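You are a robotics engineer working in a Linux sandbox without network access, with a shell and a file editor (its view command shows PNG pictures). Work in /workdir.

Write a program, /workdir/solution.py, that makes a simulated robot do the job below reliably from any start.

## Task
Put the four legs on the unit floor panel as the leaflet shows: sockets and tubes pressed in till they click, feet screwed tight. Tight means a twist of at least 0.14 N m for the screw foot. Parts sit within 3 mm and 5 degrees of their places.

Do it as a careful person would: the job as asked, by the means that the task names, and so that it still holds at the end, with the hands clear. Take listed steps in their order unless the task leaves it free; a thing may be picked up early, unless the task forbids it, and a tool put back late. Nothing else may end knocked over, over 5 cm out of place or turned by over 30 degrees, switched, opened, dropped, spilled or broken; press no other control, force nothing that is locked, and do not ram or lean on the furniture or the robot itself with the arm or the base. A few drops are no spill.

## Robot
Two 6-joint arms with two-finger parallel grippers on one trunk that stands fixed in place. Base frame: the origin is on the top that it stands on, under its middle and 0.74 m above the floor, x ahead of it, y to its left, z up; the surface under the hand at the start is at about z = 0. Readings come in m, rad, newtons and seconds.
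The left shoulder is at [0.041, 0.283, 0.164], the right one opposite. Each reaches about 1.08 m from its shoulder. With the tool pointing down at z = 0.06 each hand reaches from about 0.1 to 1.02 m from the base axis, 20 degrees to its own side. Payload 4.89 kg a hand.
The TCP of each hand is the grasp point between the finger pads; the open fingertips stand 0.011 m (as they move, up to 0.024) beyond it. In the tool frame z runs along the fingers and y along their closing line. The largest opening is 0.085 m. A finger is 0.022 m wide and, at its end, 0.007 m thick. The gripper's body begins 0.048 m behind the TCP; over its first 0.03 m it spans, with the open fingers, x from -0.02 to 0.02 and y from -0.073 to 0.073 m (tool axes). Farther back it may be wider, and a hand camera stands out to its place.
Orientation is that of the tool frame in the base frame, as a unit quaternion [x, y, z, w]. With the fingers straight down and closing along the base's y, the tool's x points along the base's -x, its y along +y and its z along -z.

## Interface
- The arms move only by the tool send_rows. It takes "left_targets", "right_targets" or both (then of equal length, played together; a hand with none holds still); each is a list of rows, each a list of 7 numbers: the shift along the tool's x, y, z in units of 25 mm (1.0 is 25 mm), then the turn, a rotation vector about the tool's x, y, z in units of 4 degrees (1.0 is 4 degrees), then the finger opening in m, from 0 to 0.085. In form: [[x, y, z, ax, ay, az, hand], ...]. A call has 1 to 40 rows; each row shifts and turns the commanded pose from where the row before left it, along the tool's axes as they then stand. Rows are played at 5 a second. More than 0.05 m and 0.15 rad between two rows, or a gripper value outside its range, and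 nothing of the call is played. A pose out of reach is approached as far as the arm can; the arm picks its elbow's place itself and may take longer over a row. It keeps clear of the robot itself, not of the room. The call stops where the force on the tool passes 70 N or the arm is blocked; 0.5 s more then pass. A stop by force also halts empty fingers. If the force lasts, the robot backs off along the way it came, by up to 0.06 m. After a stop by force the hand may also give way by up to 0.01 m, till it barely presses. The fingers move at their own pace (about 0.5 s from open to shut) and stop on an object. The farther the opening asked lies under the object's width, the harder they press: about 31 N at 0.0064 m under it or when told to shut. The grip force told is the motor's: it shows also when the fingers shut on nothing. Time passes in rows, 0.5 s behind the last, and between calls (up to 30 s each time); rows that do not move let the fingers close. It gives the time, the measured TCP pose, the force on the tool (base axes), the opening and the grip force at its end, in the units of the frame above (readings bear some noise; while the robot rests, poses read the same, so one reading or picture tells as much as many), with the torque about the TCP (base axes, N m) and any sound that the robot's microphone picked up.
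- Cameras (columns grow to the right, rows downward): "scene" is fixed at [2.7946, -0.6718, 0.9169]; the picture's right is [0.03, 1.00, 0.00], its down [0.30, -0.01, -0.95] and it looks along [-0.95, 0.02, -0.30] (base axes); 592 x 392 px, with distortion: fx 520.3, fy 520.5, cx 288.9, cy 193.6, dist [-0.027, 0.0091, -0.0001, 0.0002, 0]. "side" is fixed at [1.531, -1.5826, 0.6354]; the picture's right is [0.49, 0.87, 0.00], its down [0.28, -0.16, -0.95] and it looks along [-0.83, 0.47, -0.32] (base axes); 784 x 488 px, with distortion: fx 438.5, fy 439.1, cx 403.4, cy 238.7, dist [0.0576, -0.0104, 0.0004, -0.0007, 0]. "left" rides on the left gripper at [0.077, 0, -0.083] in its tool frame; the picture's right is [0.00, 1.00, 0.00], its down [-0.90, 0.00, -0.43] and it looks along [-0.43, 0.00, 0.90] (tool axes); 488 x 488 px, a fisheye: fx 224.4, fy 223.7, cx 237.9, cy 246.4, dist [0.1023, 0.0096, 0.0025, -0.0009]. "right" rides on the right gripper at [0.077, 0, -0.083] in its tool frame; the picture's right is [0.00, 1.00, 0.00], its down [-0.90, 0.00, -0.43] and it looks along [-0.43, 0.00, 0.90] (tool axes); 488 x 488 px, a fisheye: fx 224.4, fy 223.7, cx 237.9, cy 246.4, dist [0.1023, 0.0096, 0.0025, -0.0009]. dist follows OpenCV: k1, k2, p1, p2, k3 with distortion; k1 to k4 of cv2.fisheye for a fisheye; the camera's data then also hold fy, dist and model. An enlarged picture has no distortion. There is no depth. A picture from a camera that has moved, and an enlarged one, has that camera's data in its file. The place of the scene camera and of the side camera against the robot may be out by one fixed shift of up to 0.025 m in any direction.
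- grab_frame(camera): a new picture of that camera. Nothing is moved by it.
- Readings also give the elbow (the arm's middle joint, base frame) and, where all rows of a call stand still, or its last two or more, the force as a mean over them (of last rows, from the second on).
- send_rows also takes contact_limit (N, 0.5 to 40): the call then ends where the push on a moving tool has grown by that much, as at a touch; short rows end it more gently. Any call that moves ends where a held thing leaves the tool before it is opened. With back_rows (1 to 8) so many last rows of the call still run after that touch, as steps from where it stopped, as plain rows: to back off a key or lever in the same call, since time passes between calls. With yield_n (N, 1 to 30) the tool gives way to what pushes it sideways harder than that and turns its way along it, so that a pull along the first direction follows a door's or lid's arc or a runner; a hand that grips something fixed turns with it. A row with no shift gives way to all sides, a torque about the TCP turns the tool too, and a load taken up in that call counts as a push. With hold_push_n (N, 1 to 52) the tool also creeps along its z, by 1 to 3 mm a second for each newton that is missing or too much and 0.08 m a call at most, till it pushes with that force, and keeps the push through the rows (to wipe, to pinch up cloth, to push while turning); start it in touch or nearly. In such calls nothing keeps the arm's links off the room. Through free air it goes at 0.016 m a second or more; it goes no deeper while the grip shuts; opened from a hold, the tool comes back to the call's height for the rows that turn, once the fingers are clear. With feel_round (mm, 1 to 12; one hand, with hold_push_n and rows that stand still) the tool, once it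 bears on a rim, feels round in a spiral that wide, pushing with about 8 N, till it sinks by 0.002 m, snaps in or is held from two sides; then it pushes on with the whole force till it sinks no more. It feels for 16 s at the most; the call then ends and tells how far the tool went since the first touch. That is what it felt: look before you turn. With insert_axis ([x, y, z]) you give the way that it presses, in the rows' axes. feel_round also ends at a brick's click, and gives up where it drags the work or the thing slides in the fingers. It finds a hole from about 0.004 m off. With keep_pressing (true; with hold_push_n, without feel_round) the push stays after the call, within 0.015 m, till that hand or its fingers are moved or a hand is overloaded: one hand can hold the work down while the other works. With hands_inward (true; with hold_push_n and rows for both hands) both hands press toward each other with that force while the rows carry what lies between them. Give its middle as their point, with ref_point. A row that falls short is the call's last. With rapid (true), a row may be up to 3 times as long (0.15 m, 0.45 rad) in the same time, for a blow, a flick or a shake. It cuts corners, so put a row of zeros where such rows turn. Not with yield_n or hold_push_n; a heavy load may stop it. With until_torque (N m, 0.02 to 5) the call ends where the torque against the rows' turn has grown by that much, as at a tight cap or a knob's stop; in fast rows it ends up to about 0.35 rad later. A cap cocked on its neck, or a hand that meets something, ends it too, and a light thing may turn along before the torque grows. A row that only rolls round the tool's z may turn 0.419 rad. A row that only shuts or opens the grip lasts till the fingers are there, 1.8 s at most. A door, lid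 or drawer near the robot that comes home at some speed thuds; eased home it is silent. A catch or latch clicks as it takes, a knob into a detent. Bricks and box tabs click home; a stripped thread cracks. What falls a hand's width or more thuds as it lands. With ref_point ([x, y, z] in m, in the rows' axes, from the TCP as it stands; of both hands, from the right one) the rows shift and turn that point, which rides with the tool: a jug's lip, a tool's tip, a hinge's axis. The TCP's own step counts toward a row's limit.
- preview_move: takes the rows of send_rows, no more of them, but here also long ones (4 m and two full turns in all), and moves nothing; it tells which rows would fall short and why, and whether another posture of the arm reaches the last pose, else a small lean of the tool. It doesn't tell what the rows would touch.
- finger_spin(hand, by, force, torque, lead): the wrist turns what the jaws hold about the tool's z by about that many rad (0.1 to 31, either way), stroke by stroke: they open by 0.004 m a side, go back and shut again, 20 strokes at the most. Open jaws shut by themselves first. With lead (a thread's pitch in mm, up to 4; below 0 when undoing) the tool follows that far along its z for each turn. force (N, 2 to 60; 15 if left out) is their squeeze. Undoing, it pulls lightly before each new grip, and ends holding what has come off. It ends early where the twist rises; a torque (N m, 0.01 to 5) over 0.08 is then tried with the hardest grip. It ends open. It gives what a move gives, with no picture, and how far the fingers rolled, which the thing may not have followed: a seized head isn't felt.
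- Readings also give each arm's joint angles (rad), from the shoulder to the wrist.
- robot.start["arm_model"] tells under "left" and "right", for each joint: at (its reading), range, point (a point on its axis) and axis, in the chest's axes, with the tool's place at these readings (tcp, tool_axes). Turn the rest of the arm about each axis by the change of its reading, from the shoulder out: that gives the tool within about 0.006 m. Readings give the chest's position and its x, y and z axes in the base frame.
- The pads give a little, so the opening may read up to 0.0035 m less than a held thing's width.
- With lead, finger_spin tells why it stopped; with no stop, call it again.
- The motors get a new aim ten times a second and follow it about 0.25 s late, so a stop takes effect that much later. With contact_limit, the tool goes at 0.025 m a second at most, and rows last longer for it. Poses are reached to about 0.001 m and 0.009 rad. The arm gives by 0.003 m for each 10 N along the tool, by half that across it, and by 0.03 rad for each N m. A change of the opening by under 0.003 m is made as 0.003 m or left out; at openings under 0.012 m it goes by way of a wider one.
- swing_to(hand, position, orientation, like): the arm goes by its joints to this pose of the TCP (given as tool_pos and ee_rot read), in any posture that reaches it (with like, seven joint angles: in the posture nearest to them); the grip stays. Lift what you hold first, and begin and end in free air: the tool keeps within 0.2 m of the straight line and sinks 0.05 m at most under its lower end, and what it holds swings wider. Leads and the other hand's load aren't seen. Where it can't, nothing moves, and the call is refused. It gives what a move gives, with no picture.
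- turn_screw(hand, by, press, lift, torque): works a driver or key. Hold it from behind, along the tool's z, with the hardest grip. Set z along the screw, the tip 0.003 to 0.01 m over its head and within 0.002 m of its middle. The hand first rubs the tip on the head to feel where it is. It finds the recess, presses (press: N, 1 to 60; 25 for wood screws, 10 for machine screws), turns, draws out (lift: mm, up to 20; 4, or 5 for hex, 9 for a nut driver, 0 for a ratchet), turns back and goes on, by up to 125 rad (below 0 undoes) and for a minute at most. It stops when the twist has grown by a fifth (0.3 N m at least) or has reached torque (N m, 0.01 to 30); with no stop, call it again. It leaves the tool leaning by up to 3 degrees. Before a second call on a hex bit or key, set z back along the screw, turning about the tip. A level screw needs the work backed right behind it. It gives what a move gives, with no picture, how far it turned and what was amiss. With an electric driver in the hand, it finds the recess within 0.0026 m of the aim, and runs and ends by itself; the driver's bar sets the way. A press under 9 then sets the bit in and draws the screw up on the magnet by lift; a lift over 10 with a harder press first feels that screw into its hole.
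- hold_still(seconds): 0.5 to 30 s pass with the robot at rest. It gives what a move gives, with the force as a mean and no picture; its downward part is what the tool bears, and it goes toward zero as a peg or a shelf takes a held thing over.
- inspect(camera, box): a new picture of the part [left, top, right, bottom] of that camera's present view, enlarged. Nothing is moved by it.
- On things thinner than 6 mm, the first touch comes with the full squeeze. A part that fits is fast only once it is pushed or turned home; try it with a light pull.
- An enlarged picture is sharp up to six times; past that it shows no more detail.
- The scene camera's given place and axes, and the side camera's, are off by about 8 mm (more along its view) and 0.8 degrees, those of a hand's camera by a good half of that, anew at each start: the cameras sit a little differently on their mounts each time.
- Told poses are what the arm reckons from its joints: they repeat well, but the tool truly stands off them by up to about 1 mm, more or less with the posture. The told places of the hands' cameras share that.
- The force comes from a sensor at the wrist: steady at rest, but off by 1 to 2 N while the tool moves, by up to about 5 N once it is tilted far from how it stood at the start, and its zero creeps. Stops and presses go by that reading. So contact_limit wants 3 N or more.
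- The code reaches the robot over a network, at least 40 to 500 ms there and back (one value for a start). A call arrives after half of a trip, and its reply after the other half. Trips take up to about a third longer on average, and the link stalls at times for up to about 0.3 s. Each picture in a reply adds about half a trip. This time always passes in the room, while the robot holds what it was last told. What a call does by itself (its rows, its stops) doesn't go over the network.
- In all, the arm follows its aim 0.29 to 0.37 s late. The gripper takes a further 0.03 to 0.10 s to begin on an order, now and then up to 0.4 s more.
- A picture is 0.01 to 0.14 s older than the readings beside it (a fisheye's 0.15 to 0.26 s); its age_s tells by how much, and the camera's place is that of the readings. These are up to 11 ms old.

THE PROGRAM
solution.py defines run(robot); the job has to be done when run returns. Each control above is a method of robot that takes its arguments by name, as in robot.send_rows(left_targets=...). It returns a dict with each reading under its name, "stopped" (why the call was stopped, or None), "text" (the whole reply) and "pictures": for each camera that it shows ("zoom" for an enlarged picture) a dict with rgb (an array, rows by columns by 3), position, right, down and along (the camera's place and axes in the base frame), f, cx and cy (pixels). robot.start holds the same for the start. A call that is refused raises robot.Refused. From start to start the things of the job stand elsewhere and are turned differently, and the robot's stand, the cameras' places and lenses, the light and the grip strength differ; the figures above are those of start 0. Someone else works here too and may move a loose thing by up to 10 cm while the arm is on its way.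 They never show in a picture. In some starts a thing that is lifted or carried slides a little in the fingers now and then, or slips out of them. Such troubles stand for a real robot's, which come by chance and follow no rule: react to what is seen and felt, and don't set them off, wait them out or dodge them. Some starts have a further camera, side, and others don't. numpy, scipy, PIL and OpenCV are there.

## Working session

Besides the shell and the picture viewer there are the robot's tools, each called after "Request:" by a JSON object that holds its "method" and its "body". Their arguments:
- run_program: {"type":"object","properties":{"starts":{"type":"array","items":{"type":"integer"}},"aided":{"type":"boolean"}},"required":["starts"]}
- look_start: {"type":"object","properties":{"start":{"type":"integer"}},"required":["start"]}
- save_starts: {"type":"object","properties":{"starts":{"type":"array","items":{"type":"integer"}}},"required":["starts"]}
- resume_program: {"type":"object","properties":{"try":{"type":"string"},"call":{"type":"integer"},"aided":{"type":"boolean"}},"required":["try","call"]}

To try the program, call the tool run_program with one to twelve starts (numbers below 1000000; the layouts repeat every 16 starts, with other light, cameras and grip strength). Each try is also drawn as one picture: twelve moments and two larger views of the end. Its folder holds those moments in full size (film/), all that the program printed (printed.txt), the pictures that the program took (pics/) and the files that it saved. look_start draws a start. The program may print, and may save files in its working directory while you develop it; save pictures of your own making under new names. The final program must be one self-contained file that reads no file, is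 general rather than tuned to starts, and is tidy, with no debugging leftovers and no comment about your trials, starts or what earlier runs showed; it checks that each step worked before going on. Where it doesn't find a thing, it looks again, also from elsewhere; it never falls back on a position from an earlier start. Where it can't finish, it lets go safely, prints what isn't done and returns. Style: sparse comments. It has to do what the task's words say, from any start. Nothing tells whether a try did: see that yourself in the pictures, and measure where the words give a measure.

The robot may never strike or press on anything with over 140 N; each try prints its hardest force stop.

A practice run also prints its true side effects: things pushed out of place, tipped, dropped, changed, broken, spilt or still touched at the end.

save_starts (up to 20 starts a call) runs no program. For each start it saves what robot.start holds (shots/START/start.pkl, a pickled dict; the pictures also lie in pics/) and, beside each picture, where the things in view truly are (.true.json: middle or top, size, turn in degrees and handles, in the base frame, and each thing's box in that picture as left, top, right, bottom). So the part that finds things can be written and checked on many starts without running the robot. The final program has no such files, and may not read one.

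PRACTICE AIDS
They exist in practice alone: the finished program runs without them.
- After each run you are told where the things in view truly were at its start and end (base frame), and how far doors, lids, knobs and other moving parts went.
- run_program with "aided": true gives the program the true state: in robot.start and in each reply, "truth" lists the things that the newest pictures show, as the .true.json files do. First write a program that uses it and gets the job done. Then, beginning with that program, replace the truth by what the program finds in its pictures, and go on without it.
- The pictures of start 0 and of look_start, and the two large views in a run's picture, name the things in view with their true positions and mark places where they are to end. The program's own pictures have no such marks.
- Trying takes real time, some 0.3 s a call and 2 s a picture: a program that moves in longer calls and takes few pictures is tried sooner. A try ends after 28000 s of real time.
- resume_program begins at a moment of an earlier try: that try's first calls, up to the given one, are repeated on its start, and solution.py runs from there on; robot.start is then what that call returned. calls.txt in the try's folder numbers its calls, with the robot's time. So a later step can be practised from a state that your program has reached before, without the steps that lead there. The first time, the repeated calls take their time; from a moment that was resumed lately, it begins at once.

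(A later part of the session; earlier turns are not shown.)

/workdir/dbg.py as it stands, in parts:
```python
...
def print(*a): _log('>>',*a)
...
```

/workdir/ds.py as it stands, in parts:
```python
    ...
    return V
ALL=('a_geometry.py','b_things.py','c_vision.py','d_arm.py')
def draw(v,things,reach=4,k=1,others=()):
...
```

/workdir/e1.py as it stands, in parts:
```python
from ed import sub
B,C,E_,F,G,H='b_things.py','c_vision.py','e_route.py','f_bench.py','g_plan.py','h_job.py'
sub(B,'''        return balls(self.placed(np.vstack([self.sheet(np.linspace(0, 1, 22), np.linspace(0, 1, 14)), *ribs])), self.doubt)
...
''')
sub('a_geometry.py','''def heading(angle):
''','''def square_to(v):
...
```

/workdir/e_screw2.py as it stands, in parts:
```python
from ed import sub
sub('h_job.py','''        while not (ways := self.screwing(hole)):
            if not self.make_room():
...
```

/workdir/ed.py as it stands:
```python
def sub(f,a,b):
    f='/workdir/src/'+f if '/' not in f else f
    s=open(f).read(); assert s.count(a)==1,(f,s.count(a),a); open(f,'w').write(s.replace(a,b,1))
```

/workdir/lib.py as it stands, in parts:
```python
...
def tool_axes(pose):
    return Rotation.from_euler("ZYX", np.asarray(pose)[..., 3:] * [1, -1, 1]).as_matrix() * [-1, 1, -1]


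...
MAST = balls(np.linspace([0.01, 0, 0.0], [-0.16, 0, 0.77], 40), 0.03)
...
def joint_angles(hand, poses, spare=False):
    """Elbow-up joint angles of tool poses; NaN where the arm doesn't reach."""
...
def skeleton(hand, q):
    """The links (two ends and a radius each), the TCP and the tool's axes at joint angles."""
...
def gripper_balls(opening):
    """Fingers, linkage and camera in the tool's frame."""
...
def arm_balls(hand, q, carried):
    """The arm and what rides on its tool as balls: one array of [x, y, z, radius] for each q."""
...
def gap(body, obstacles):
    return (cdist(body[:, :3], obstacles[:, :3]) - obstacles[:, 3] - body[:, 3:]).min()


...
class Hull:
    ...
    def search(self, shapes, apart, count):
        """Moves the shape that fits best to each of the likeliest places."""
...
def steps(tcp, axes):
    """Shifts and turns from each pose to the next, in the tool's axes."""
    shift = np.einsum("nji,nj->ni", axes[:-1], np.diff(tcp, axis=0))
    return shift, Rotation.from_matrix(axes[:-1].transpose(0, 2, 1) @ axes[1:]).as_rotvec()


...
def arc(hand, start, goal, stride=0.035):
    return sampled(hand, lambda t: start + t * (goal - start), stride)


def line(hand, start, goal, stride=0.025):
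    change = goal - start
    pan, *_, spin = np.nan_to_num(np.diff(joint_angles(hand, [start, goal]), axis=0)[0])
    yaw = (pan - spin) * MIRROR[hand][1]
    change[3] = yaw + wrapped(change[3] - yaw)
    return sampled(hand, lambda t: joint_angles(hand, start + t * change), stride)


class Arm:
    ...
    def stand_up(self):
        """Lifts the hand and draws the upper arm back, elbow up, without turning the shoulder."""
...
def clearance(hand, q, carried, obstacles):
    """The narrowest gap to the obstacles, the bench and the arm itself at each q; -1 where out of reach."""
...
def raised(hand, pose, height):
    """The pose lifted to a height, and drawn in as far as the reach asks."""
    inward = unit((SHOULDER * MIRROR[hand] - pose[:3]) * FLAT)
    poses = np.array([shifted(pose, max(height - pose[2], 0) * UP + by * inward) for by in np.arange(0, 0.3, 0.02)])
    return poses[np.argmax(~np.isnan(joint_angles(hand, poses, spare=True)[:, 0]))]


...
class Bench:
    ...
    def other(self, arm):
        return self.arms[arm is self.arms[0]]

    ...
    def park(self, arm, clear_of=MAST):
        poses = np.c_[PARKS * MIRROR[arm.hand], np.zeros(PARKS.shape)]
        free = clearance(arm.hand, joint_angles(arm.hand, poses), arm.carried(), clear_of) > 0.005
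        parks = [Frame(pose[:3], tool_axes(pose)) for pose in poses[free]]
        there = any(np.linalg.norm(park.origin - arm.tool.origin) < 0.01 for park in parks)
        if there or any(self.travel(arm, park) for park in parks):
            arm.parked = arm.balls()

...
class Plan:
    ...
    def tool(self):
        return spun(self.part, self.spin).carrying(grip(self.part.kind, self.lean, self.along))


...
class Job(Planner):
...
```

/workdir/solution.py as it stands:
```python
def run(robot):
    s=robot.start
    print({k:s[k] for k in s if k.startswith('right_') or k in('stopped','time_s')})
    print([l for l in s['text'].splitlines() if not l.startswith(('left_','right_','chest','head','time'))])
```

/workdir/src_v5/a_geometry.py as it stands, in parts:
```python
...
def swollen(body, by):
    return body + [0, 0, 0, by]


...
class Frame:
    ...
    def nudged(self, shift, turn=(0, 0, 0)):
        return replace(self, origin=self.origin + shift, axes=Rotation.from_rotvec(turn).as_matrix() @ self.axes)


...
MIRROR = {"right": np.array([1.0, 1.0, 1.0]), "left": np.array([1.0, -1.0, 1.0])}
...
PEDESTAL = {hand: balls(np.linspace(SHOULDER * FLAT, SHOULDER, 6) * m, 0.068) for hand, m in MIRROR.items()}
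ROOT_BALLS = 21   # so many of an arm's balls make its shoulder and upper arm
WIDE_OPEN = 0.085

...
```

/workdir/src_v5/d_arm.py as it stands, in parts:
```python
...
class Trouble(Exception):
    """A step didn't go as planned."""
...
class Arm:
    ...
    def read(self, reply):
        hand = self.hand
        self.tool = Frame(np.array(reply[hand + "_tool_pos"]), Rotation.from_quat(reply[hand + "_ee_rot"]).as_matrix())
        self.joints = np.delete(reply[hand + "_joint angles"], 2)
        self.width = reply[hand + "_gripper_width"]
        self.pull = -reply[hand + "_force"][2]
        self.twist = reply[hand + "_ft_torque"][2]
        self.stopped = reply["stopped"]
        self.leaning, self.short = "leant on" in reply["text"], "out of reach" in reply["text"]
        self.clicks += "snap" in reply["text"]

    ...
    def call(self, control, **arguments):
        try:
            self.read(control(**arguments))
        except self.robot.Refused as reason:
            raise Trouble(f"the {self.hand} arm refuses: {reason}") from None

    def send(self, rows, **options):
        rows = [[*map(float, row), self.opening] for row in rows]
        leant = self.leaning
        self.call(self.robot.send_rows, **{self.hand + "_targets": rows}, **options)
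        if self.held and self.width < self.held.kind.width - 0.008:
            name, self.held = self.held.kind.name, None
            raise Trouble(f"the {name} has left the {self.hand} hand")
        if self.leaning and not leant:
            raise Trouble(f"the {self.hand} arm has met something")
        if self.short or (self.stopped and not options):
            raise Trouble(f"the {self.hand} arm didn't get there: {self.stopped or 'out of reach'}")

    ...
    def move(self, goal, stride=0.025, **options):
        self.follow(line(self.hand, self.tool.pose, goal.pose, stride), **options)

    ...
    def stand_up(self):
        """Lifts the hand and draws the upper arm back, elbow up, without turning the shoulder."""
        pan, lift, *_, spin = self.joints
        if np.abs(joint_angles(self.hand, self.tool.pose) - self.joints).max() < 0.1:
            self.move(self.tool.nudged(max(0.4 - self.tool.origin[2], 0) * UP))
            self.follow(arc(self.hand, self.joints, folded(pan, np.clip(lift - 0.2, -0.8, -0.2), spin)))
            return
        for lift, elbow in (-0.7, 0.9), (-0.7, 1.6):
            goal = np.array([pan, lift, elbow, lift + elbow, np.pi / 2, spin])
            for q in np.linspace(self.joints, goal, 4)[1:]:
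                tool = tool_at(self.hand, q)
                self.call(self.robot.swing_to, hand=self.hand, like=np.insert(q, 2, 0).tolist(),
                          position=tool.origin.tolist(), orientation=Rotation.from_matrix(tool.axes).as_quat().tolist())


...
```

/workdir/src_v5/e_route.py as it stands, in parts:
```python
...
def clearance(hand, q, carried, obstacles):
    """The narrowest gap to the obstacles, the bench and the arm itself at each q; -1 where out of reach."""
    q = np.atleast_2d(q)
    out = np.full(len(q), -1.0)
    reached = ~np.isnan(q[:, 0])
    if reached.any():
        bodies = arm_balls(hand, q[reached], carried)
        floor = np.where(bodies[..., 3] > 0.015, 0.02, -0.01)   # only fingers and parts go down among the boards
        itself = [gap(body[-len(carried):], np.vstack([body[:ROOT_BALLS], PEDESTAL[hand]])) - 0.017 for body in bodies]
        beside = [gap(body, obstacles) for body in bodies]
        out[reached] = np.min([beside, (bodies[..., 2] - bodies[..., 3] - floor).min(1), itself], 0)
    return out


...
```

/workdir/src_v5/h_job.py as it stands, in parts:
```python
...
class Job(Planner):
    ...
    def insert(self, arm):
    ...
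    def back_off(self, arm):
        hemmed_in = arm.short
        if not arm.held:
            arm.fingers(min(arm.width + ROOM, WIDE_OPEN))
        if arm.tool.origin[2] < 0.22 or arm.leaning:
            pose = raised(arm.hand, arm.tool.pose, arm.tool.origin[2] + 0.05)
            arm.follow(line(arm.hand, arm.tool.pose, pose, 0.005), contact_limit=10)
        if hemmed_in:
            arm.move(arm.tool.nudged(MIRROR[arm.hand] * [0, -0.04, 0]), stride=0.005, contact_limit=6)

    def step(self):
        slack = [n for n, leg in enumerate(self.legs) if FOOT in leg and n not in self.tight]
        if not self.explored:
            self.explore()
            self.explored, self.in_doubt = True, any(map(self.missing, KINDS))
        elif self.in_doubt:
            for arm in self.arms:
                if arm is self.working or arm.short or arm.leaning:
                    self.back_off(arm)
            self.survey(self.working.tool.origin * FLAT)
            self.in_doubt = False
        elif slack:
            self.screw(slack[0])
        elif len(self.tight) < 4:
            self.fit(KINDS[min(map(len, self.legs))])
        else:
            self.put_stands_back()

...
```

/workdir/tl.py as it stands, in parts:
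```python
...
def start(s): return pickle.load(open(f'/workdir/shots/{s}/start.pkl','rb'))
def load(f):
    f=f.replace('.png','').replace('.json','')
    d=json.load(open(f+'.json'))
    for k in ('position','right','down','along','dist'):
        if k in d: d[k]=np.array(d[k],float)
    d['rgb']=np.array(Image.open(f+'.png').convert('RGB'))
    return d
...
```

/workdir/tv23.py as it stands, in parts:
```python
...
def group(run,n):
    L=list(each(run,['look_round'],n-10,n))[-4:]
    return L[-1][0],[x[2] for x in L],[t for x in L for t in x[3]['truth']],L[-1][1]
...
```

Request:
{"method": "resume_program", "body": {"try": "060_start5010", "call": 211}}

```text
start 5010: the program ran to its end; ended at 499 s after 0 calls; force stops 0; side effects: unit floor board right tipped; unit floor board right on the floor; uf foot0 on the floor; uf tube1 on the floor; uf foot1 on the floor; uf foot2 on the floor; picture: runs/065_start5010/film.png
truly, at the start (base frame, m): unit floor panel middle [0.502, -0.163, 0.009], turned 147.0 degrees; leg socket middle [0.731, -0.441, 0.032], turned 132.0 degrees; leg tube middle [0.871, -0.313, 0.059], turned 132.0 degrees; screw foot middle [0.293, -0.011, 0.037], turned 135.0 degrees; leg socket middle [0.664, -0.367, 0.032], turned 132.0 degrees; leg tube middle [0.428, 0.124, 0.059], turned 135.0 degrees; screw foot middle [0.223, 0.06, 0.037], turned 135.0 degrees; leg socket middle [0.799, -0.379, 0.032], turned 132.0 degrees; leg tube middle [0.804, -0.239, 0.059], turned 132.0 degrees; screw foot middle [0.359, 0.054, 0.037], turned 135.0 degrees; leg socket middle [0.732, -0.305, 0.032], turned 132.0 degrees; leg tube middle [0.357, 0.194, 0.059], turned 135.0 degrees; screw foot middle [0.288, 0.125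, 0.037], turned 135.0 degrees; unit floor parts board middle [0.771, -0.337, 0.013], turned 132.0 degrees; unit floor leaflet middle [0.332, -0.453, 0.133], turned 133.0 degrees; unit floor parts board middle [0.329, 0.095, 0.023], turned 135.0 degrees
truly, at the end (base frame, m): unit floor panel middle [0.683, -0.147, 0.014], turned 134.0 degrees; leg socket middle [0.675, -0.277, 0.036], turned 133.0 degrees; leg tube middle [0.895, -0.344, 0.059], turned 129.0 degrees; screw foot middle [0.759, 0.379, -0.714], turned 77.0 degrees; leg socket middle [0.733, -0.094, 0.044], turned -118.0 degrees; leg tube middle [0.935, 0.57, -0.725], turned 162.0 degrees; screw foot middle [0.578, 1.058, -0.716], turned -41.0 degrees; leg socket middle [0.813, -0.146, 0.035], turned 135.0 degrees; leg tube middle [0.833, -0.265, 0.059], turned 128.0 degrees; screw foot middle [0.771, 0.935, -0.716], turned 164.0 degrees; leg socket middle [0.756, -0.326, 0.032], turned 128.0 degrees; leg tube middle [0.886, 0.731, -0.725], turned 153.0 degrees; screw foot middle [0.379, 0.54, -0.716], turned -122.0 degrees; unit floor parts board middle [0.794, -0.361, 0.013], turned 128.0 degrees
{'stopped': "stopped in row 1 (right hand): the force on the tool changed by as much as was asked; the commanded pose now lies on the row's line, as far along as the tool got", 'time_s': 498.9, 'right_tool_pos': [0.8464, -0.0614, 0.1877], 'right_ee_rot': [-0.21, 0.697, -0.637, 0.252], 'right_force': [65.7, 22.4, -7.6], 'right_ft_torque': [1.16, -4.65, -5.96], 'right_gripper_width': 0.0825, 'right_grip_force': 0.0, 'right_joint angles': [0.55, 1.363, 0.0, 0.569, 3.021, 3.007, -1.011], 'right_elbow': [0.4112, -0.196, 0.252]}
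['right hand out of reach, approached as far as the arm can: row 1 (row 1: joint 5 at its end (1 is at the shoulder); short by 0.004 m and 0.0 rad)', "right joints allow a turn about the tool's z of: [0.0, 0.0]", 'the right forearm leant on something, up to 397 N', 'heard: thud, thud, thud, thud', 'hardest press of base, trunk or arm so far: 390 N', 'stops so far: 1', "stopped in row 1 (right hand): the force on the tool changed by as much as was asked; the commanded pose now lies on the row's line, as far along as the tool got"]
```

Request:
{"method": "resume_program", "body": {"try": "060_start5010", "call": 212}}

```text
start 5010: the program ran to its end; ended at 501 s after 0 calls; force stops 0; side effects: unit floor board right tipped; unit floor board right on the floor; uf foot0 on the floor; uf tube1 on the floor; uf foot1 on the floor; uf foot2 on the floor; picture: runs/066_start5010/film.png
truly, at the start (base frame, m): unit floor panel middle [0.502, -0.163, 0.009], turned 147.0 degrees; leg socket middle [0.731, -0.441, 0.032], turned 132.0 degrees; leg tube middle [0.871, -0.313, 0.059], turned 132.0 degrees; screw foot middle [0.293, -0.011, 0.037], turned 135.0 degrees; leg socket middle [0.664, -0.367, 0.032], turned 132.0 degrees; leg tube middle [0.428, 0.124, 0.059], turned 135.0 degrees; screw foot middle [0.223, 0.06, 0.037], turned 135.0 degrees; leg socket middle [0.799, -0.379, 0.032], turned 132.0 degrees; leg tube middle [0.804, -0.239, 0.059], turned 132.0 degrees; screw foot middle [0.359, 0.054, 0.037], turned 135.0 degrees; leg socket middle [0.732, -0.305, 0.032], turned 132.0 degrees; leg tube middle [0.357, 0.194, 0.059], turned 135.0 degrees; screw foot middle [0.288, 0.125, 0.037], turned 135.0 degrees; unit floor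 parts board middle [0.771, -0.337, 0.013], turned 132.0 degrees; unit floor leaflet middle [0.332, -0.453, 0.133], turned 133.0 degrees; unit floor parts board middle [0.329, 0.095, 0.023], turned 135.0 degrees
truly, at the end (base frame, m): unit floor panel middle [0.683, -0.147, 0.014], turned 134.0 degrees; leg socket middle [0.675, -0.277, 0.036], turned 133.0 degrees; leg tube middle [0.895, -0.344, 0.059], turned 129.0 degrees; screw foot middle [0.759, 0.379, -0.714], turned 77.0 degrees; leg socket middle [0.736, -0.079, 0.044], turned -115.0 degrees; leg tube middle [0.935, 0.57, -0.725], turned 162.0 degrees; screw foot middle [0.578, 1.058, -0.716], turned -41.0 degrees; leg socket middle [0.813, -0.146, 0.035], turned 135.0 degrees; leg tube middle [0.833, -0.265, 0.059], turned 128.0 degrees; screw foot middle [0.771, 0.935, -0.716], turned 164.0 degrees; leg socket middle [0.756, -0.326, 0.032], turned 128.0 degrees; leg tube middle [0.886, 0.731, -0.725], turned 153.0 degrees; screw foot middle [0.379, 0.54, -0.716], turned -122.0 degrees; unit floor parts board middle [0.794, -0.361, 0.013], turned 128.0 degrees
{'stopped': None, 'time_s': 501.3, 'right_tool_pos': [0.8484, -0.0563, 0.1828], 'right_ee_rot': [-0.206, 0.702, -0.631, 0.258], 'right_force': [-1.0, -0.8, 1.9], 'right_mean force': [-0.1, -0.97, 2.15], 'right_ft_torque': [0.14, 0.03, 0.2], 'right_gripper_width': 0.0848, 'right_grip_force': 0.0, 'right_joint angles': [0.555, 1.36, 0.0, 0.574, 2.967, 3.004, -0.934], 'right_elbow': [0.41, -0.1951, 0.253]}
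["right joints allow a turn about the tool's z of: [0.0, 0.0]", 'hardest press of base, trunk or arm so far: 390 N', 'stops so far: 1']
```

```bash
cd /workdir && cat src/*.py > solution.py && cat >> solution.py <<'E'

def rows_for(arm,path):
    _, tcp, axes = skeleton(arm.hand, path[1:41])
    shift, turn = steps(np.vstack([arm.tool.origin, tcp]), np.concatenate([[arm.tool.axes], axes]))
    return [[*map(float,r),arm.opening] for r in np.c_[shift / 0.025, np.degrees(turn) / 4]]
def run(robot):
    np.set_printoptions(suppress=True,precision=3,linewidth=200)
    arm=Arm(robot,'right');arm.opening=0.064
    print(robot.start['text'][-420:])
    print('model',joint_angles('right',arm.tool.pose),arm.joints,arm.tool.pose)
    def pv(name,path):
        r=robot.preview_move(right_targets=rows_for(arm,path))
        print('--',name,len(path),path[-1],{k:v for k,v in r.items() if k not in('text','pictures')},r['text'])
    pose = raised(arm.hand, arm.tool.pose, arm.tool.origin[2] + 0.05)
    pv('up',line(arm.hand, arm.tool.pose, pose, 0.005))
    arm.opening=0.085
    pv('up open',line(arm.hand, arm.tool.pose, pose, 0.005))
    back=np.array([0.232, -0.061, 1.909, 2.697, 2.25, -1.307])
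    pv('back',arc('right',arm.joints,back))
    pv('on',arc('right',arm.joints,arm.joints+0.3*(arm.joints-back)))
E
python3 - <<'E'
from lib import *
np.set_printoptions(suppress=True,precision=3,linewidth=200)
q=np.array([0.817,0.288,2.267,2.95,2.62,-1.97])
g=gripper_balls(0.064);b=arm_balls('right',q,g)[0]
names=['shoulder','upper','elbow','fore','wrist1','wrist2','hand'];ns=[5,16,5,14,6,5,7]
idx=np.cumsum([0]+ns)
for i,n in enumerate(names[:-1]):
    part=b[idx[i]:idx[i+1]]
    print(n,'hand',round(gap(b[idx[6]:idx[7]],part),3),'fingers',round(gap(b[idx[7]:-2],part),3),'camera',round(gap(b[-2:],part),3))
print('mast',gap(b[21:],MAST),'lowest',(b[:,2]-b[:,3]).min())
E
```

```text
shoulder hand 0.342 fingers 0.338 camera 0.385
upper hand 0.277 fingers 0.341 camera 0.351
elbow hand 0.313 fingers 0.39 camera 0.361
fore hand 0.037 fingers 0.025 camera 0.056
wrist1 hand 0.015 fingers 0.022 camera 0.055
wrist2 hand -0.079 fingers 0.101 camera 0.065
mast 0.16988246040261912 lowest 0.10400000000000001
```

Request:
{"method": "resume_program", "body": {"try": "060_start5010", "call": 208}}

```text
start 5010: the program ran to its end; ended at 493 s after 4 calls; force stops 0; side effects: none; picture: runs/067_start5010/film.png
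truly, at the start (base frame, m): unit floor panel middle [0.502, -0.163, 0.009], turned 147.0 degrees; leg socket middle [0.731, -0.441, 0.032], turned 132.0 degrees; leg tube middle [0.871, -0.313, 0.059], turned 132.0 degrees; screw foot middle [0.293, -0.011, 0.037], turned 135.0 degrees; leg socket middle [0.664, -0.367, 0.032], turned 132.0 degrees; leg tube middle [0.428, 0.124, 0.059], turned 135.0 degrees; screw foot middle [0.223, 0.06, 0.037], turned 135.0 degrees; leg socket middle [0.799, -0.379, 0.032], turned 132.0 degrees; leg tube middle [0.804, -0.239, 0.059], turned 132.0 degrees; screw foot middle [0.359, 0.054, 0.037], turned 135.0 degrees; leg socket middle [0.732, -0.305, 0.032], turned 132.0 degrees; leg tube middle [0.357, 0.194, 0.059], turned 135.0 degrees; screw foot middle [0.288, 0.125, 0.037], turned 135.0 degrees; unit floor parts board middle [0.771, -0.337, 0.013], turned 132.0 degrees; unit floor leaflet middle [0.332, -0.453, 0.133], turned 133.0 degrees; unit floor parts board middle [0.329, 0.095, 0.023], turned 135.0 degrees
truly, at the end (base frame, m): unit floor panel middle [0.502, -0.163, 0.009], turned 147.0 degrees; leg socket middle [0.525, -0.293, 0.027], turned 146.0 degrees; leg tube middle [0.872, -0.313, 0.059], turned 132.0 degrees; screw foot middle [0.293, -0.011, 0.037], turned 135.0 degrees; leg socket middle [0.489, -0.16, 0.044], turned 26.0 degrees; leg tube middle [0.428, 0.124, 0.059], turned 135.0 degrees; screw foot middle [0.223, 0.06, 0.037], turned 135.0 degrees; leg socket middle [0.629, -0.134, 0.027], turned 148.0 degrees; leg tube middle [0.804, -0.239, 0.059], turned 132.0 degrees; screw foot middle [0.359, 0.054, 0.037], turned 135.0 degrees; leg socket middle [0.732, -0.305, 0.032], turned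 132.0 degrees; leg tube middle [0.357, 0.194, 0.059], turned 135.0 degrees; screw foot middle [0.288, 0.125, 0.037], turned 135.0 degrees; unit floor parts board middle [0.329, 0.095, 0.023], turned 135.0 degrees; unit floor leaflet middle [0.385, -0.528, 0.133], turned 133.0 degrees; unit floor parts board middle [0.771, -0.337, 0.013], turned 132.0 degrees
.288, 0.0, 2.267, 2.95, 2.62, -1.97]
right_elbow: [0.1372, -0.327, 0.572]
right hand out of reach, approached as far as the arm can: row 13 (row 13: the arm would meet the robot's body; short by 0.019 m and 0.087 rad)
right joints allow a turn about the tool's z of: [2.618, -1.047]
chest position: [0.0001, 0.0001, 0.1639]
chest axes: [[1.0, 0.0, 0.0], [0.0, 1.0, 0.0], [0.0, 0.0, 1.0]]
head pan, tilt: [-0.054, 0.953]
model [[ 0.817  0.287  2.267  2.95   2.619 -1.971]] [ 0.817  0.288  2.267  2.95   2.62  -1.97 ] [ 0.441 -0.124  0.172  2.5   -1.09  -0.094]
-- up 12 [ 0.817  0.169  2.226  2.791  2.619 -1.971] {'stopped': None, 'right hand would fall short': "row 1, 2, 3, 4, 5, 6, 7, 8, 9, 10, 11 (row 1: the arm would meet the robot's body; short by 0.005 m and 0.0 rad; no clear posture reaches the last pose from here; it does with the tool turned by [0.105, -0.07, 0.227] rad about the base axes)"} right hand would fall short: row 1, 2, 3, 4, 5, 6, 7, 8, 9, 10, 11 (row 1: the arm would meet the robot's body; short by 0.005 m and 0.0 rad; no clear posture reaches the last pose from here; it does with the tool turned by [0.105, -0.07, 0.227] rad about the base axes)
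-- up open 12 [ 0.817  0.169  2.226  2.791  2.619 -1.971] {'stopped': None, 'right hand would fall short': "row 1, 2, 3, 4, 5, 6, 7, 8, 9, 10, 11 (row 1: the arm would meet the robot's body; short by 0.005 m and 0.0 rad; no clear posture reaches the last pose from here; it does with the tool turned by [0.105, -0.07, 0.227] rad about the base axes)"} right hand would fall short: row 1, 2, 3, 4, 5, 6, 7, 8, 9, 10, 11 (row 1: the arm would meet the robot's body; short by 0.005 m and 0.0 rad; no clear posture reaches the last pose from here; it does with the tool turned by [0.105, -0.07, 0.227] rad about the base axes)
-- back 13 [ 0.232 -0.061  1.909  2.697  2.25  -1.307] {'stopped': None, 'every row is in reach': ''} every row is in reach
-- on 5 [ 0.992  0.393  2.374  3.026  2.731 -2.169] {'stopped': None, 'right hand would fall short': "row 1, 2, 3, 4 (row 1: the arm would meet the robot's body; short by 0.024 m and 0.105 rad; no clear posture reaches the last pose from here; it does with the tool turned by [0.122, 0.035, 0.227] rad about the base axes)"} right hand would fall short: row 1, 2, 3, 4 (row 1: the arm would meet the robot's body; short by 0.024 m and 0.105 rad; no clear posture reaches the last pose from here; it does with the tool turned by [0.122, 0.035, 0.227] rad about the base axes)
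```

```bash
cd /workdir && cat src/*.py > solution.py && cat >> solution.py <<'E'

import re,json,time
def run(robot):
    job=Job(robot)
    for a in job.arms: a.stand_up()
    arm=job.arms[1];out=[]
    print(arm.joints,job.arms[0].joints)
    for opening in (0.085,0.0):
      for bend in np.arange(0,4.7,0.35):
        for spin in np.arange(-3,3.01,0.5 if opening else 1.5):
          for end in (2.95,0.2):
            mid=np.array([-0.5,0.0,1.3,bend,np.pi/2,spin]);last=mid.copy();last[4]=end
            path=np.vstack([np.linspace(arm.joints,mid,15)[1:],np.linspace(mid,last,27)[1:]])
            _, tcp, axes = skeleton(arm.hand, path)
            shift, turn = steps(np.vstack([arm.tool.origin, tcp]), np.concatenate([[arm.tool.axes], axes]))
            rows=[[*map(float,r),opening] for r in np.c_[shift / 0.025, np.degrees(turn) / 4]]
            try: t=robot.preview_move(right_targets=rows)['text']
            except robot.Refused as e: t='refused '+str(e)
            out.append((opening,path.tolist(),t))
    json.dump(out,open('probe.json','w'))
    print(len(out),sum('every row' in o[2] for o in out))
E
```

```text
(no output)
```

Request:
{"method": "run_program", "body": {"starts": [1], "aided": true}}

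```text
start 1: the program ran to its end; ended at 69 s after 508 calls; force stops 0; side effects: none; picture: runs/068_start1/film.png
truly, at the start (base frame, m): unit floor panel middle [0.496, -0.081, 0.009], turned 130.0 degrees; leg socket middle [0.716, -0.357, 0.032], turned 133.0 degrees; leg tube middle [0.856, -0.229, 0.059], turned 133.0 degrees; screw foot middle [0.293, 0.06, 0.037], turned 135.0 degrees; leg socket middle [0.649, -0.284, 0.032], turned 133.0 degrees; leg tube middle [0.428, 0.194, 0.059], turned 135.0 degrees; screw foot middle [0.223, 0.131, 0.037], turned 135.0 degrees; leg socket middle [0.784, -0.295, 0.032], turned 133.0 degrees; leg tube middle [0.789, -0.155, 0.059], turned 133.0 degrees; screw foot middle [0.359, 0.125, 0.037], turned 135.0 degrees; leg socket middle [0.716, -0.221, 0.032], turned 133.0 degrees; leg tube middle [0.357, 0.265, 0.059], turned 135.0 degrees; screw foot middle [0.288, 0.196, 0.037], turned 135.0 degrees; unit floor leaflet middle [0.315, -0.345, 0.133], turned 122.0 degrees; unit floor parts board middle [0.756, -0.253, 0.013], turned 133.0 degrees; unit floor parts board middle [0.329, 0.166, 0.023], turned 135.0 degrees
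truly, at the end (base frame, m): unit floor panel middle [0.496, -0.081, 0.009], turned 130.0 degrees; leg socket middle [0.716, -0.357, 0.032], turned 133.0 degrees; leg tube middle [0.856, -0.229, 0.059], turned 133.0 degrees; screw foot middle [0.293, 0.06, 0.037], turned 135.0 degrees; leg socket middle [0.649, -0.284, 0.032], turned 133.0 degrees; leg tube middle [0.428, 0.194, 0.059], turned 135.0 degrees; screw foot middle [0.223, 0.131, 0.037], turned 135.0 degrees; leg socket middle [0.784, -0.295, 0.032], turned 133.0 degrees; leg tube middle [0.789, -0.155, 0.059], turned 133.0 degrees; screw foot middle [0.359, 0.125, 0.037], turned 135.0 degrees; leg socket middle [0.716, -0.221, 0.032], turned 133.0 degrees; leg tube middle [0.357, 0.265, 0.059], turned 135.0 degrees; screw foot middle [0.288, 0.196, 0.037], turned 135.0 degrees; unit floor leaflet middle [0.315, -0.345, 0.133], turned 122.0 degrees
[ 0.309 -0.199  1.4    1.203  1.571  0.309] [-0.044 -0.201  1.4    1.201  1.571 -0.044]
504 348
```

```bash
cd /workdir && cat > t_self.py <<'E'
from lib import *
import json,re,collections,sys
np.set_printoptions(suppress=True,precision=3,linewidth=200)
out=json.load(open('runs/068_start1/probe.json'))
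print(collections.Counter(re.sub(r'[-\d.]+','#',o[2].split('(')[1].split(';')[0]) if '(' in o[2] else o[2] for o in out))
idx=np.cumsum([0,5,16,5,14,6,5,7])
def gaps(q,op):
    b=arm_balls('right',q,gripper_balls(op))[0];fore=b[idx[3]:idx[4]];w1=b[idx[4]:idx[5]]
    return np.array([gap(p,o) for p in (b[idx[6]:idx[7]],b[idx[7]:-2],b[-2:]) for o in (fore,w1)])
tab={}
for op,path,t in out:
    path=np.array(path);key=(op,path[-1,4]>1,round(path[-1,3],2))
    if 'every' in t: tab.setdefault(key,[]).append('  .  ');continue
    m=re.search(r'\(row (\d+): ([^;]*)',t)
    if not m: tab.setdefault(key,[]).append('  ?  ');continue
    r=int(m.group(1))-1
    tab.setdefault(key,[]).append(('%.2f'%path[r,4] if r>=14 else 'r%3d'%r)+('b' if 'body' in m.group(2) else 'j'))
for k in sorted(tab): print(k[0],'hi' if k[1] else 'lo','%.2f'%k[2],' '.join(tab[k]))
E
python3 t_self.py
```

```text
Counter({'every row is in reach': 348, "row #: the arm would meet the robot's body": 156})
0.0 lo 0.00   .     .     .     .     .  
0.0 lo 0.35   .     .     .     .     .  
0.0 lo 0.70   .     .     .     .     .  
0.0 lo 1.05   .     .     .     .     .  
0.0 lo 1.40   .     .     .     .     .  
0.0 lo 1.75   .     .     .     .     .  
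0.0 lo 2.10   .     .     .     .     .  
0.0 lo 2.45   .     .     .     .     .  
0.0 lo 2.80   .     .     .     .     .  
0.0 lo 3.15   .     .     .     .     .  
0.0 lo 3.50   .     .     .     .     .  
0.0 lo 3.85   .     .     .     .     .  
0.0 lo 4.20   .     .     .     .     .  
0.0 lo 4.55   .     .     .     .     .  
0.0 hi 0.00   .   2.05b   .   2.00b   .  
0.0 hi 0.35   .   2.53b   .   2.47b   .  
0.0 hi 0.70   .   2.74b   .   2.68b   .  
0.0 hi 1.05   .   2.79b   .   2.74b   .  
0.0 hi 1.40   .   2.74b   .   2.68b   .  
0.0 hi 1.75   .   2.74b   .   2.68b   .  
0.0 hi 2.10   .   2.68b   .   2.63b   .  
0.0 hi 2.45   .   2.68b   .   2.63b   .  
0.0 hi 2.80   .   2.68b   .   2.63b   .  
0.0 hi 3.15   .   2.68b   .   2.68b   .  
0.0 hi 3.50   .   2.74b   .   2.68b   .  
0.0 hi 3.85 2.79b 2.79b 2.84b 2.74b 2.95b
0.0 hi 4.20 2.63b 2.79b 2.68b 2.74b 2.68b
0.0 hi 4.55 2.47b 2.74b 2.47b 2.68b 2.53b
0.085 lo 0.00   .     .     .     .     .     .     .     .     .     .     .     .     .  
0.085 lo 0.35   .     .     .     .     .     .     .     .     .     .     .     .     .  
0.085 lo 0.70   .     .     .     .     .     .     .     .     .     .     .     .     .  
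0.085 lo 1.05   .     .     .     .     .     .     .     .     .     .     .     .     .  
0.085 lo 1.40   .     .     .     .     .     .     .     .     .     .     .     .     .  
0.085 lo 1.75   .     .     .     .     .     .     .     .     .     .     .     .     .  
0.085 lo 2.10   .     .     .     .     .     .     .     .     .     .     .     .     .  
0.085 lo 2.45   .     .     .     .     .     .     .     .     .     .     .     .     .  
0.085 lo 2.80   .     .     .     .     .     .     .     .     .     .     .     .     .  
0.085 lo 3.15   .     .     .     .     .     .     .     .     .     .     .     .     .  
0.085 lo 3.50   .     .     .     .     .     .     .     .     .     .     .     .     .  
0.085 lo 3.85   .     .     .     .     .     .     .     .     .     .     .     .     .  
0.085 lo 4.20   .     .     .     .     .     .     .     .     .     .     .     .     .  
0.085 lo 4.55   .     .     .     .     .     .     .     .     .     .     .     .     .  
0.085 hi 0.00   .   2.21b 1.94b 2.05b 2.26b 2.90b   .   2.26b 1.94b 2.00b 2.21b 2.79b   .  
0.085 hi 0.35   .   2.68b 2.47b 2.53b 2.79b   .     .     .   2.47b 2.47b 2.68b   .     .  
0.085 hi 0.70   .   2.68b 2.68b 2.74b   .     .     .   2.79b 2.68b 2.68b 2.90b   .     .  
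0.085 hi 1.05   .   2.68b 2.68b 2.79b   .     .     .   2.74b 2.68b 2.74b 2.95b   .     .  
0.085 hi 1.40   .   2.63b 2.63b 2.74b   .     .     .   2.68b 2.63b 2.68b 2.90b   .     .  
0.085 hi 1.75   .   2.63b 2.58b 2.74b 2.95b   .     .   2.68b 2.58b 2.68b 2.90b   .     .  
0.085 hi 2.10   .   2.58b 2.58b 2.68b 2.95b   .     .   2.63b 2.58b 2.63b 2.84b   .     .  
0.085 hi 2.45   .   2.58b 2.58b 2.68b 2.95b   .     .   2.68b 2.58b 2.63b 2.84b   .     .  
0.085 hi 2.80   .   2.63b 2.58b 2.68b 2.95b   .     .     .   2.58b 2.63b 2.84b   .     .  
0.085 hi 3.15   .   2.68b 2.63b 2.68b 2.95b   .     .     .   2.63b 2.68b 2.90b   .     .  
0.085 hi 3.50   .   2.74b 2.68b 2.74b   .     .     .   2.79b 2.63b 2.68b 2.90b   .     .  
0.085 hi 3.85 2.79b 2.68b 2.68b 2.79b   .     .   2.84b 2.74b 2.68b 2.74b 2.95b   .   2.95b
0.085 hi 4.20 2.63b 2.63b 2.63b 2.79b 2.95b 2.95b 2.68b 2.63b 2.63b 2.74b 2.95b 2.95b 2.68b
0.085 hi 4.55 2.47b 2.47b 2.58b 2.74b 2.79b 2.74b 2.47b 2.47b 2.53b 2.68b 2.79b 2.79b 2.53b
```

```bash
cd /workdir && cat >> t_self.py <<'E'
print()
G=[];OK=[]
for op,path,t in out:
    path=np.array(path)
    m=re.search(r'\(row (\d+): ([^;]*)',t);r=int(m.group(1))-1 if m else 40
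    if m: G.append((op,path[r],gaps(path[r],op)))
    OK+= [(op,q,gaps(q,op)) for q in path[14:r]]
g=np.array([x[2] for x in G]);ok=np.array([x[2] for x in OK])
print('cols: hand-fore hand-w1 fingers-fore fingers-w1 cam-fore cam-w1')
print('at first short: min',g.min(0),'max',g.max(0)); print('ok min',ok.min(0))
for op in (0.085,0):
  s=np.array([x[0]==op for x in G]);so=np.array([x[0]==op for x in OK])
  f=g[s][:,2:4].min(1);print(op,'fingers vs either: at short pct',np.percentile(f,[0,10,50,90,100]),' ok pct',np.percentile(ok[so][:,2:4].min(1),[0,1,5,10]))
E
python3 t_self.py | tail -5
```

```text
cols: hand-fore hand-w1 fingers-fore fingers-w1 cam-fore cam-w1
at first short: min [-0.021  0.015 -0.01   0.01  -0.05  -0.038] max [0.048 0.015 0.04  0.098 0.097 0.107]
ok min [-0.016  0.015 -0.005  0.015 -0.046 -0.038]
0.085 fingers vs either: at short pct [-0.01   0.008  0.018  0.023  0.027]  ok pct [-0.005  0.019  0.033  0.045]
0 fingers vs either: at short pct [0.017 0.024 0.03  0.035 0.037]  ok pct [0.024 0.035 0.041 0.048]
```

```bash
cd /workdir && grep -l "out of reach" runs/*/log.txt | tr '\n' ' '; echo; grep -h "out of reach" runs/04[5-9]*/log.txt runs/05*/log.txt | cut -c1-160 | head; grep -n "ROOT_BALLS\|short\|hemmed" src/*.py
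cat > e_self.py <<'E'
from ed import sub
sub('a_geometry.py','''ROOT_BALLS = 21   # so many of an arm's balls make its shoulder and upper arm
''','''OWN_BERTH = np.repeat([0.017, 0.035], [21, 25])   # of a hand from its arm's balls: upper arm; forearm and wrist
''')
sub('e_route.py','''        itself = [gap(body[-len(carried):], np.vstack([body[:ROOT_BALLS], PEDESTAL[hand]])) - 0.017 for body in bodies]
''','''        own = bodies[:, :len(OWN_BERTH)] + OWN_BERTH[:, None] * [0, 0, 0, 1]
        pedestal = swollen(PEDESTAL[hand], OWN_BERTH[0])
        itself = [gap(body[-len(carried):], np.vstack([links, pedestal])) for body, links in zip(bodies, own)]
''')
sub('d_arm.py','''        self.leaning, self.short = "leant on" in reply["text"], "out of reach" in reply["text"]
''','''        self.leaning = "leant on" in reply["text"]
''')
sub('d_arm.py','''        try:
            self.read(control(**arguments))
''','''        try:
            return control(**arguments)
''')
sub('d_arm.py','''        rows = [[*map(float, row), self.opening] for row in rows]
        leant = self.leaning
        self.call(self.robot.send_rows, **{self.hand + "_targets": rows}, **options)
''','''        """Plays the rows, unless one would fall short: the arm might then swing into another posture."""
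        targets = {self.hand + "_targets": [[*map(float, row), self.opening] for row in rows]}
        if np.any(rows) and "fall short" in self.call(self.robot.preview_move, **targets)["text"]:
            raise Trouble(f"the {self.hand} arm can't go that way")
        leant, reply = self.leaning, self.call(self.robot.send_rows, **targets, **options)
        self.read(reply)
''')
sub('d_arm.py','''        if self.short or (self.stopped and not options):''','''        if "out of reach" in reply["text"] or (self.stopped and not options):''')
sub('d_arm.py','''                self.call(self.robot.swing_to, hand=self.hand, like=np.insert(q, 2, 0).tolist(),
                          position=tool.origin.tolist(), orientation=Rotation.from_matrix(tool.axes).as_quat().tolist())
''','''                pose = {"position": tool.origin.tolist(), "orientation": Rotation.from_matrix(tool.axes).as_quat().tolist()}
                self.read(self.call(self.robot.swing_to, hand=self.hand, like=np.insert(q, 2, 0).tolist(), **pose))
''')
sub('h_job.py','''        hemmed_in = arm.short
''','')
sub('h_job.py','''        if hemmed_in:
            arm.move(arm.tool.nudged(MIRROR[arm.hand] * [0, -0.04, 0]), stride=0.005, contact_limit=6)
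''','')
sub('h_job.py','''arm is self.working or arm.short or arm.leaning''','''arm is self.working or arm.leaning''')
E
python3 e_self.py; awk 'length>120' src/*.py
```

```text
runs/038_start154/log.txt 
src/a_geometry.py:101:ROOT_BALLS = 21   # so many of an arm's balls make its shoulder and upper arm
src/d_arm.py:55:        self.leaning, self.short = "leant on" in reply["text"], "out of reach" in reply["text"]
src/d_arm.py:82:        if self.short or (self.stopped and not options):
src/e_route.py:17:        itself = [gap(body[-len(carried):], np.vstack([body[:ROOT_BALLS], PEDESTAL[hand]])) - 0.017 for body in bodies]
src/h_job.py:279:        hemmed_in = arm.short
src/h_job.py:285:        if hemmed_in:
src/h_job.py:295:                if arm is self.working or arm.short or arm.leaning:
                pose = {"position": tool.origin.tolist(), "orientation": Rotation.from_matrix(tool.axes).as_quat().tolist()}
```

```bash
cd /workdir && grep -B6 -A4 "out of reach" runs/038_start154/log.txt | cut -c1-200 | head -40; sed -n 38,140p src/d_arm.py
```

```text
[739 1598s] survey [0.5796 0.3477 0.    ]
[754 1623s] hold err [-0.4  1.8 -0.3] tilt 2 corrected by [-2.5  0.  -0.4] [ 0.06  -0.     0.002]
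[756 1628s]    l cont=5 p=[0.5629 0.2892 0.1778] F=[ 0.7 -0.2  0.5] Tz=0.02 w=0.0536 the force on the tool changed by as  
[757 1630s]    l hold=8 p=[0.5632 0.2893 0.1777] F=[-0.3 -0.1  7.4] Tz=0.0 w=0.0536  
[758 1635s]    l hold=8 feel=4 p=[0.5621 0.2914 0.1588] F=[ 1.7 -0.5  0.7] Tz=0.01 w=0.0533 it sank and bears again, or is held  ['left : [-0.0008, 0.0022, -0.0191]']
[760 1638s] pick foot [0.2932 0.2711 0.037 ] right spin 105 lean -0 hole 3 cost 0.84
[762 1648s] >> the right arm didn't get there: out of reach
[763 1649s] survey [0.2905 0.1863 0.    ]
[775 1667s] pick foot [0.2929 0.2725 0.037 ] right spin 150 lean -0 hole 3 cost 0.72
[780 1686s] >> the right arm didn't get there: out of reach
[781 1688s] survey [0.2635 0.1849 0.    ]
[782 1688s] >> the right arm didn't get there: out of reach
[783 1690s] survey [0.2635 0.1849 0.    ]
[784 1690s] >> the right arm didn't get there: out of reach
[785 1691s] survey [0.2635 0.1849 0.    ]
[786 1692s] >> the right arm didn't get there: out of reach
[787 1693s] survey [0.2635 0.1849 0.    ]
[788 1694s] >> the right arm didn't get there: out of reach
[789 1695s] survey [0.2635 0.1849 0.    ]
[790 1696s] >> the right arm didn't get there: out of reach
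[791 1697s] survey [0.2635 0.1849 0.    ]
[792 1698s] >> the right arm didn't get there: out of reach
[793 1699s] survey [0.2635 0.1849 0.    ]
[794 1700s] >> the right arm didn't get there: out of reach
[795 1701s] survey [0.2635 0.1849 0.    ]
[796 1702s] >> the right arm didn't get there: out of reach
[798 1709s] >> ['legs without their foot: 1', 'feet not tight: 1']
[798 1709s] end
    def __init__(self, robot, hand):
        self.robot, self.hand = robot, hand
        self.opening = WIDE_OPEN
        self.held = None
        self.mount = np.zeros(6)
        self.clicks = 0
        self.read(robot.start)
        self.parked = self.balls()

    def read(self, reply):
        hand = self.hand
        self.tool = Frame(np.array(reply[hand + "_tool_pos"]), Rotation.from_quat(reply[hand + "_ee_rot"]).as_matrix())
        self.joints = np.delete(reply[hand + "_joint angles"], 2)
        self.width = reply[hand + "_gripper_width"]
        self.pull = -reply[hand + "_force"][2]
        self.twist = reply[hand + "_ft_torque"][2]
        self.stopped = reply["stopped"]
        self.leaning = "leant on" in reply["text"]
        self.clicks += "snap" in reply["text"]

    def carried(self):
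        if self.held is None:
            return gripper_balls(self.opening)
        slid = self.held.nudged(-0.25 * self.held.length * self.held.axes[:, 2])
        return np.vstack([gripper_balls(self.width), self.held.balls(), slid.balls()])

    def balls(self):
        return arm_balls(self.hand, self.joints, gripper_balls(self.width))[0]

    def call(self, control, **arguments):
        try:
            return control(**arguments)
        except self.robot.Refused as reason:
            raise Trouble(f"the {self.hand} arm refuses: {reason}") from None

    def send(self, rows, **options):
        """Plays the rows, unless one would fall short: the arm might then swing into another posture."""
        targets = {self.hand + "_targets": [[*map(float, row), self.opening] for row in rows]}
        if np.any(rows) and "fall short" in self.call(self.robot.preview_move, **targets)["text"]:
            raise Trouble(f"the {self.hand} arm can't go that way")
        leant, reply = self.leaning, self.call(self.robot.send_rows, **targets, **options)
        self.read(reply)
        if self.held and self.width < self.held.kind.width - 0.008:
            name, self.held = self.held.kind.name, None
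            raise Trouble(f"the {name} has left the {self.hand} hand")
        if self.leaning and not leant:
            raise Trouble(f"the {self.hand} arm has met something")
        if "out of reach" in reply["text"] or (self.stopped and not options):
            raise Trouble(f"the {self.hand} arm didn't get there: {self.stopped or 'out of reach'}")

    def follow(self, path, **options):
        if np.isnan(path).any():
            raise Trouble(f"out of the {self.hand} arm's reach")
        for first in range(1, len(path), 40):
            _, tcp, axes = skeleton(self.hand, path[first:first + 40])
            shift, turn = steps(np.vstack([self.tool.origin, tcp]), np.concatenate([[self.tool.axes], axes]))
            self.send(np.c_[shift / 0.025, np.degrees(turn) / 4], **options)
            if self.stopped:
                break

    def move(self, goal, stride=0.025, **options):
        self.follow(line(self.hand, self.tool.pose, goal.pose, stride), **options)

    def wait(self, rows=1, **options):
        self.send(np.zeros((rows, 6)), **options)

    def fingers(self, opening):
        self.opening = opening
        self.wait(2)

    def steady_twist(self):
        readings = []
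        for _ in range(2):
            self.wait()
            readings.append(self.twist)
        return np.mean(readings)

    def roll(self, angle, step, **options):
        rows = int(np.ceil(abs(angle) / step))
        self.send([[0, 0, 0, 0, 0, np.degrees(angle / rows) / 4]] * rows, **options)

    def stand_up(self):
        """Lifts the hand and draws the upper arm back, elbow up, without turning the shoulder."""
        pan, lift, *_, spin = self.joints
        if np.abs(joint_angles(self.hand, self.tool.pose) - self.joints).max() < 0.1:
            self.move(self.tool.nudged(max(0.4 - self.tool.origin[2], 0) * UP))
            self.follow(arc(self.hand, self.joints, folded(pan, np.clip(lift - 0.2, -0.8, -0.2), spin)))
            return
        for lift, elbow in (-0.7, 0.9), (-0.7, 1.6):
            goal = np.array([pan, lift, elbow, lift + elbow, np.pi / 2, spin])
            for q in np.linspace(self.joints, goal, 4)[1:]:
                tool = tool_at(self.hand, q)
                pose = {"position": tool.origin.tolist(), "orientation": Rotation.from_matrix(tool.axes).as_quat().tolist()}
                self.read(self.call(self.robot.swing_to, hand=self.hand, like=np.insert(q, 2, 0).tolist(), **pose))


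def aimed(hand, wrist, target):
    """Joint angles that keep the wrist where it is and point the fingers at the target."""
    way = unit(target - wrist)
    yaw, pitch = np.arctan2(way[1], way[0]), np.arccos(-way[2])
    tcp = wrist + HAND * way
    q = joint_angles(hand, [[*tcp, yaw, pitch, 0], [*tcp, yaw + np.pi, -pitch, 0]], spare=True)
    return q[np.argmin(np.nan_to_num(np.abs(q[:, 5]), nan=9))]
```

```bash
cd /workdir && cat > e_self2.py <<'E'
from ed import sub
sub('d_arm.py','''                pose = {"position": tool.origin.tolist(), "orientation": Rotation.from_matrix(tool.axes).as_quat().tolist()}
                self.read(self.call(self.robot.swing_to, hand=self.hand, like=np.insert(q, 2, 0).tolist(), **pose))
''','''                self.read(self.call(self.robot.swing_to, hand=self.hand, position=tool.origin.tolist(),
                                    orientation=Rotation.from_matrix(tool.axes).as_quat().tolist(),
                                    like=np.insert(q, 2, 0).tolist()))
''')
E
python3 e_self2.py; cat > probe_rand.py <<'E'

import re,json,time
def run(robot):
    job=Job(robot)
    for a in job.arms: a.stand_up()
    for a in job.arms: job.park(a)
    rng=np.random.default_rng(5);out=[]
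    for arm in job.arms:
      obstacles=job.obstacles(arm);n=0;t0=time.time()
      while n<450 and time.time()-t0<240:
        opening=float(rng.choice([0,0.043,0.064,0.085]));g=gripper_balls(opening)
        poses=np.c_[rng.uniform([0.05,-0.75,0.03],[0.95,0.75,0.4],(200,3)),rng.uniform(-np.pi,np.pi,200),rng.uniform(-1.25,1.25,(200,2))]
        poses=poses[tool_axes(poses)[:,2,2]<-np.cos(1.25)]
        q=joint_angles(arm.hand,poses,spare=True);q=q[~np.isnan(q[:,0])]
        bodies=arm_balls(arm.hand,q,g);q=q[(bodies[...,2]-bodies[...,3]).min(1)>0.05]
        c=clearance(arm.hand,q,g,obstacles)
        for goal in q[(c>0.003)&(c<0.012)]:
            via=goal.copy();via[4]=np.pi/2;via[1]=min(goal[1],0);via[2]=1.3;via[3]=via[1]+1.3
            path=np.vstack([np.linspace(arm.joints,via,21)[1:],np.linspace(via,goal,21)[1:]])
            if clearance(arm.hand,path,g,obstacles).min()<0.003: continue
            _, tcp, axes = skeleton(arm.hand, path)
            shift, turn = steps(np.vstack([arm.tool.origin, tcp]), np.concatenate([[arm.tool.axes], axes]))
            rows=[[*map(float,r),opening] for r in np.c_[shift / 0.025, np.degrees(turn) / 4]]
            try: t=robot.preview_move(**{arm.hand+'_targets':rows})['text']
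            except robot.Refused as e: t='refused '+str(e)
            out.append((arm.hand,opening,path.tolist(),t,job.other(arm).joints.tolist()));n+=1
    json.dump(out,open('probe.json','w'))
    print(len(out),sum('every row' in o[3] for o in out))
E
cat src/*.py probe_rand.py > solution.py;  cat src/*.py ser.py > lib.py; awk 'length>120' src/*.py
```

```text
(no output)
```

Request:
{"method": "run_program", "body": {"starts": [11], "aided": true}}

```text
start 11: the program ran to its end; ended at 185 s after 913 calls; force stops 0; side effects: none; picture: runs/069_start11/film.png
truly, at the start (base frame, m): unit floor panel middle [0.759, -0.231, 0.009], turned 81.0 degrees; leg socket middle [0.707, -0.627, 0.032], turned 91.0 degrees; leg tube middle [0.897, -0.623, 0.059], turned 91.0 degrees; screw foot middle [0.707, 0.027, 0.037], turned 87.0 degrees; leg socket middle [0.705, -0.527, 0.032], turned 91.0 degrees; leg tube middle [0.897, 0.015, 0.059], turned 87.0 degrees; screw foot middle [0.713, 0.126, 0.037], turned 87.0 degrees; leg socket middle [0.799, -0.625, 0.032], turned 91.0 degrees; leg tube middle [0.895, -0.523, 0.059], turned 91.0 degrees; screw foot middle [0.799, 0.021, 0.037], turned 87.0 degrees; leg socket middle [0.797, -0.525, 0.032], turned 91.0 degrees; leg tube middle [0.903, 0.115, 0.059], turned 87.0 degrees; screw foot middle [0.805, 0.121, 0.037], turned 87.0 degrees; unit floor parts board middle [0.81, 0.071, 0.023], turned 87.0 degrees; brown spares box left lid wing middle [0.46, 0.409, 0.002], turned to 0.0 degrees (shut 90.0, open 0.0); brown spares box tuck flap middle [0.34, 0.318, 0.002], turned to -0.0 degrees (shut 90.0, open 0.0)
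truly, at the end (base frame, m): unit floor panel middle [0.759, -0.231, 0.009], turned 81.0 degrees; leg socket middle [0.707, -0.627, 0.032], turned 91.0 degrees; leg tube middle [0.897, -0.623, 0.059], turned 91.0 degrees; screw foot middle [0.707, 0.027, 0.037], turned 87.0 degrees; leg socket middle [0.705, -0.527, 0.032], turned 91.0 degrees; leg tube middle [0.897, 0.015, 0.059], turned 87.0 degrees; screw foot middle [0.713, 0.126, 0.037], turned 87.0 degrees; leg socket middle [0.799, -0.625, 0.032], turned 91.0 degrees; leg tube middle [0.895, -0.523, 0.059], turned 91.0 degrees; screw foot middle [0.799, 0.021, 0.037], turned 87.0 degrees; leg socket middle [0.797, -0.525, 0.032], turned 91.0 degrees; leg tube middle [0.903, 0.115, 0.059], turned 87.0 degrees; screw foot middle [0.805, 0.121, 0.037], turned 87.0 degrees
truly, parts that move: brown spares box left lid wing turns from 90 (shut) to 0 (open) degrees: 0 at the start, 0 to 0 on the way, 0 at the end; brown spares box tuck flap turns from 90 (shut) to 0 (open) degrees: -0 at the start, -0 to -0 on the way, -0 at the end
901 851
```

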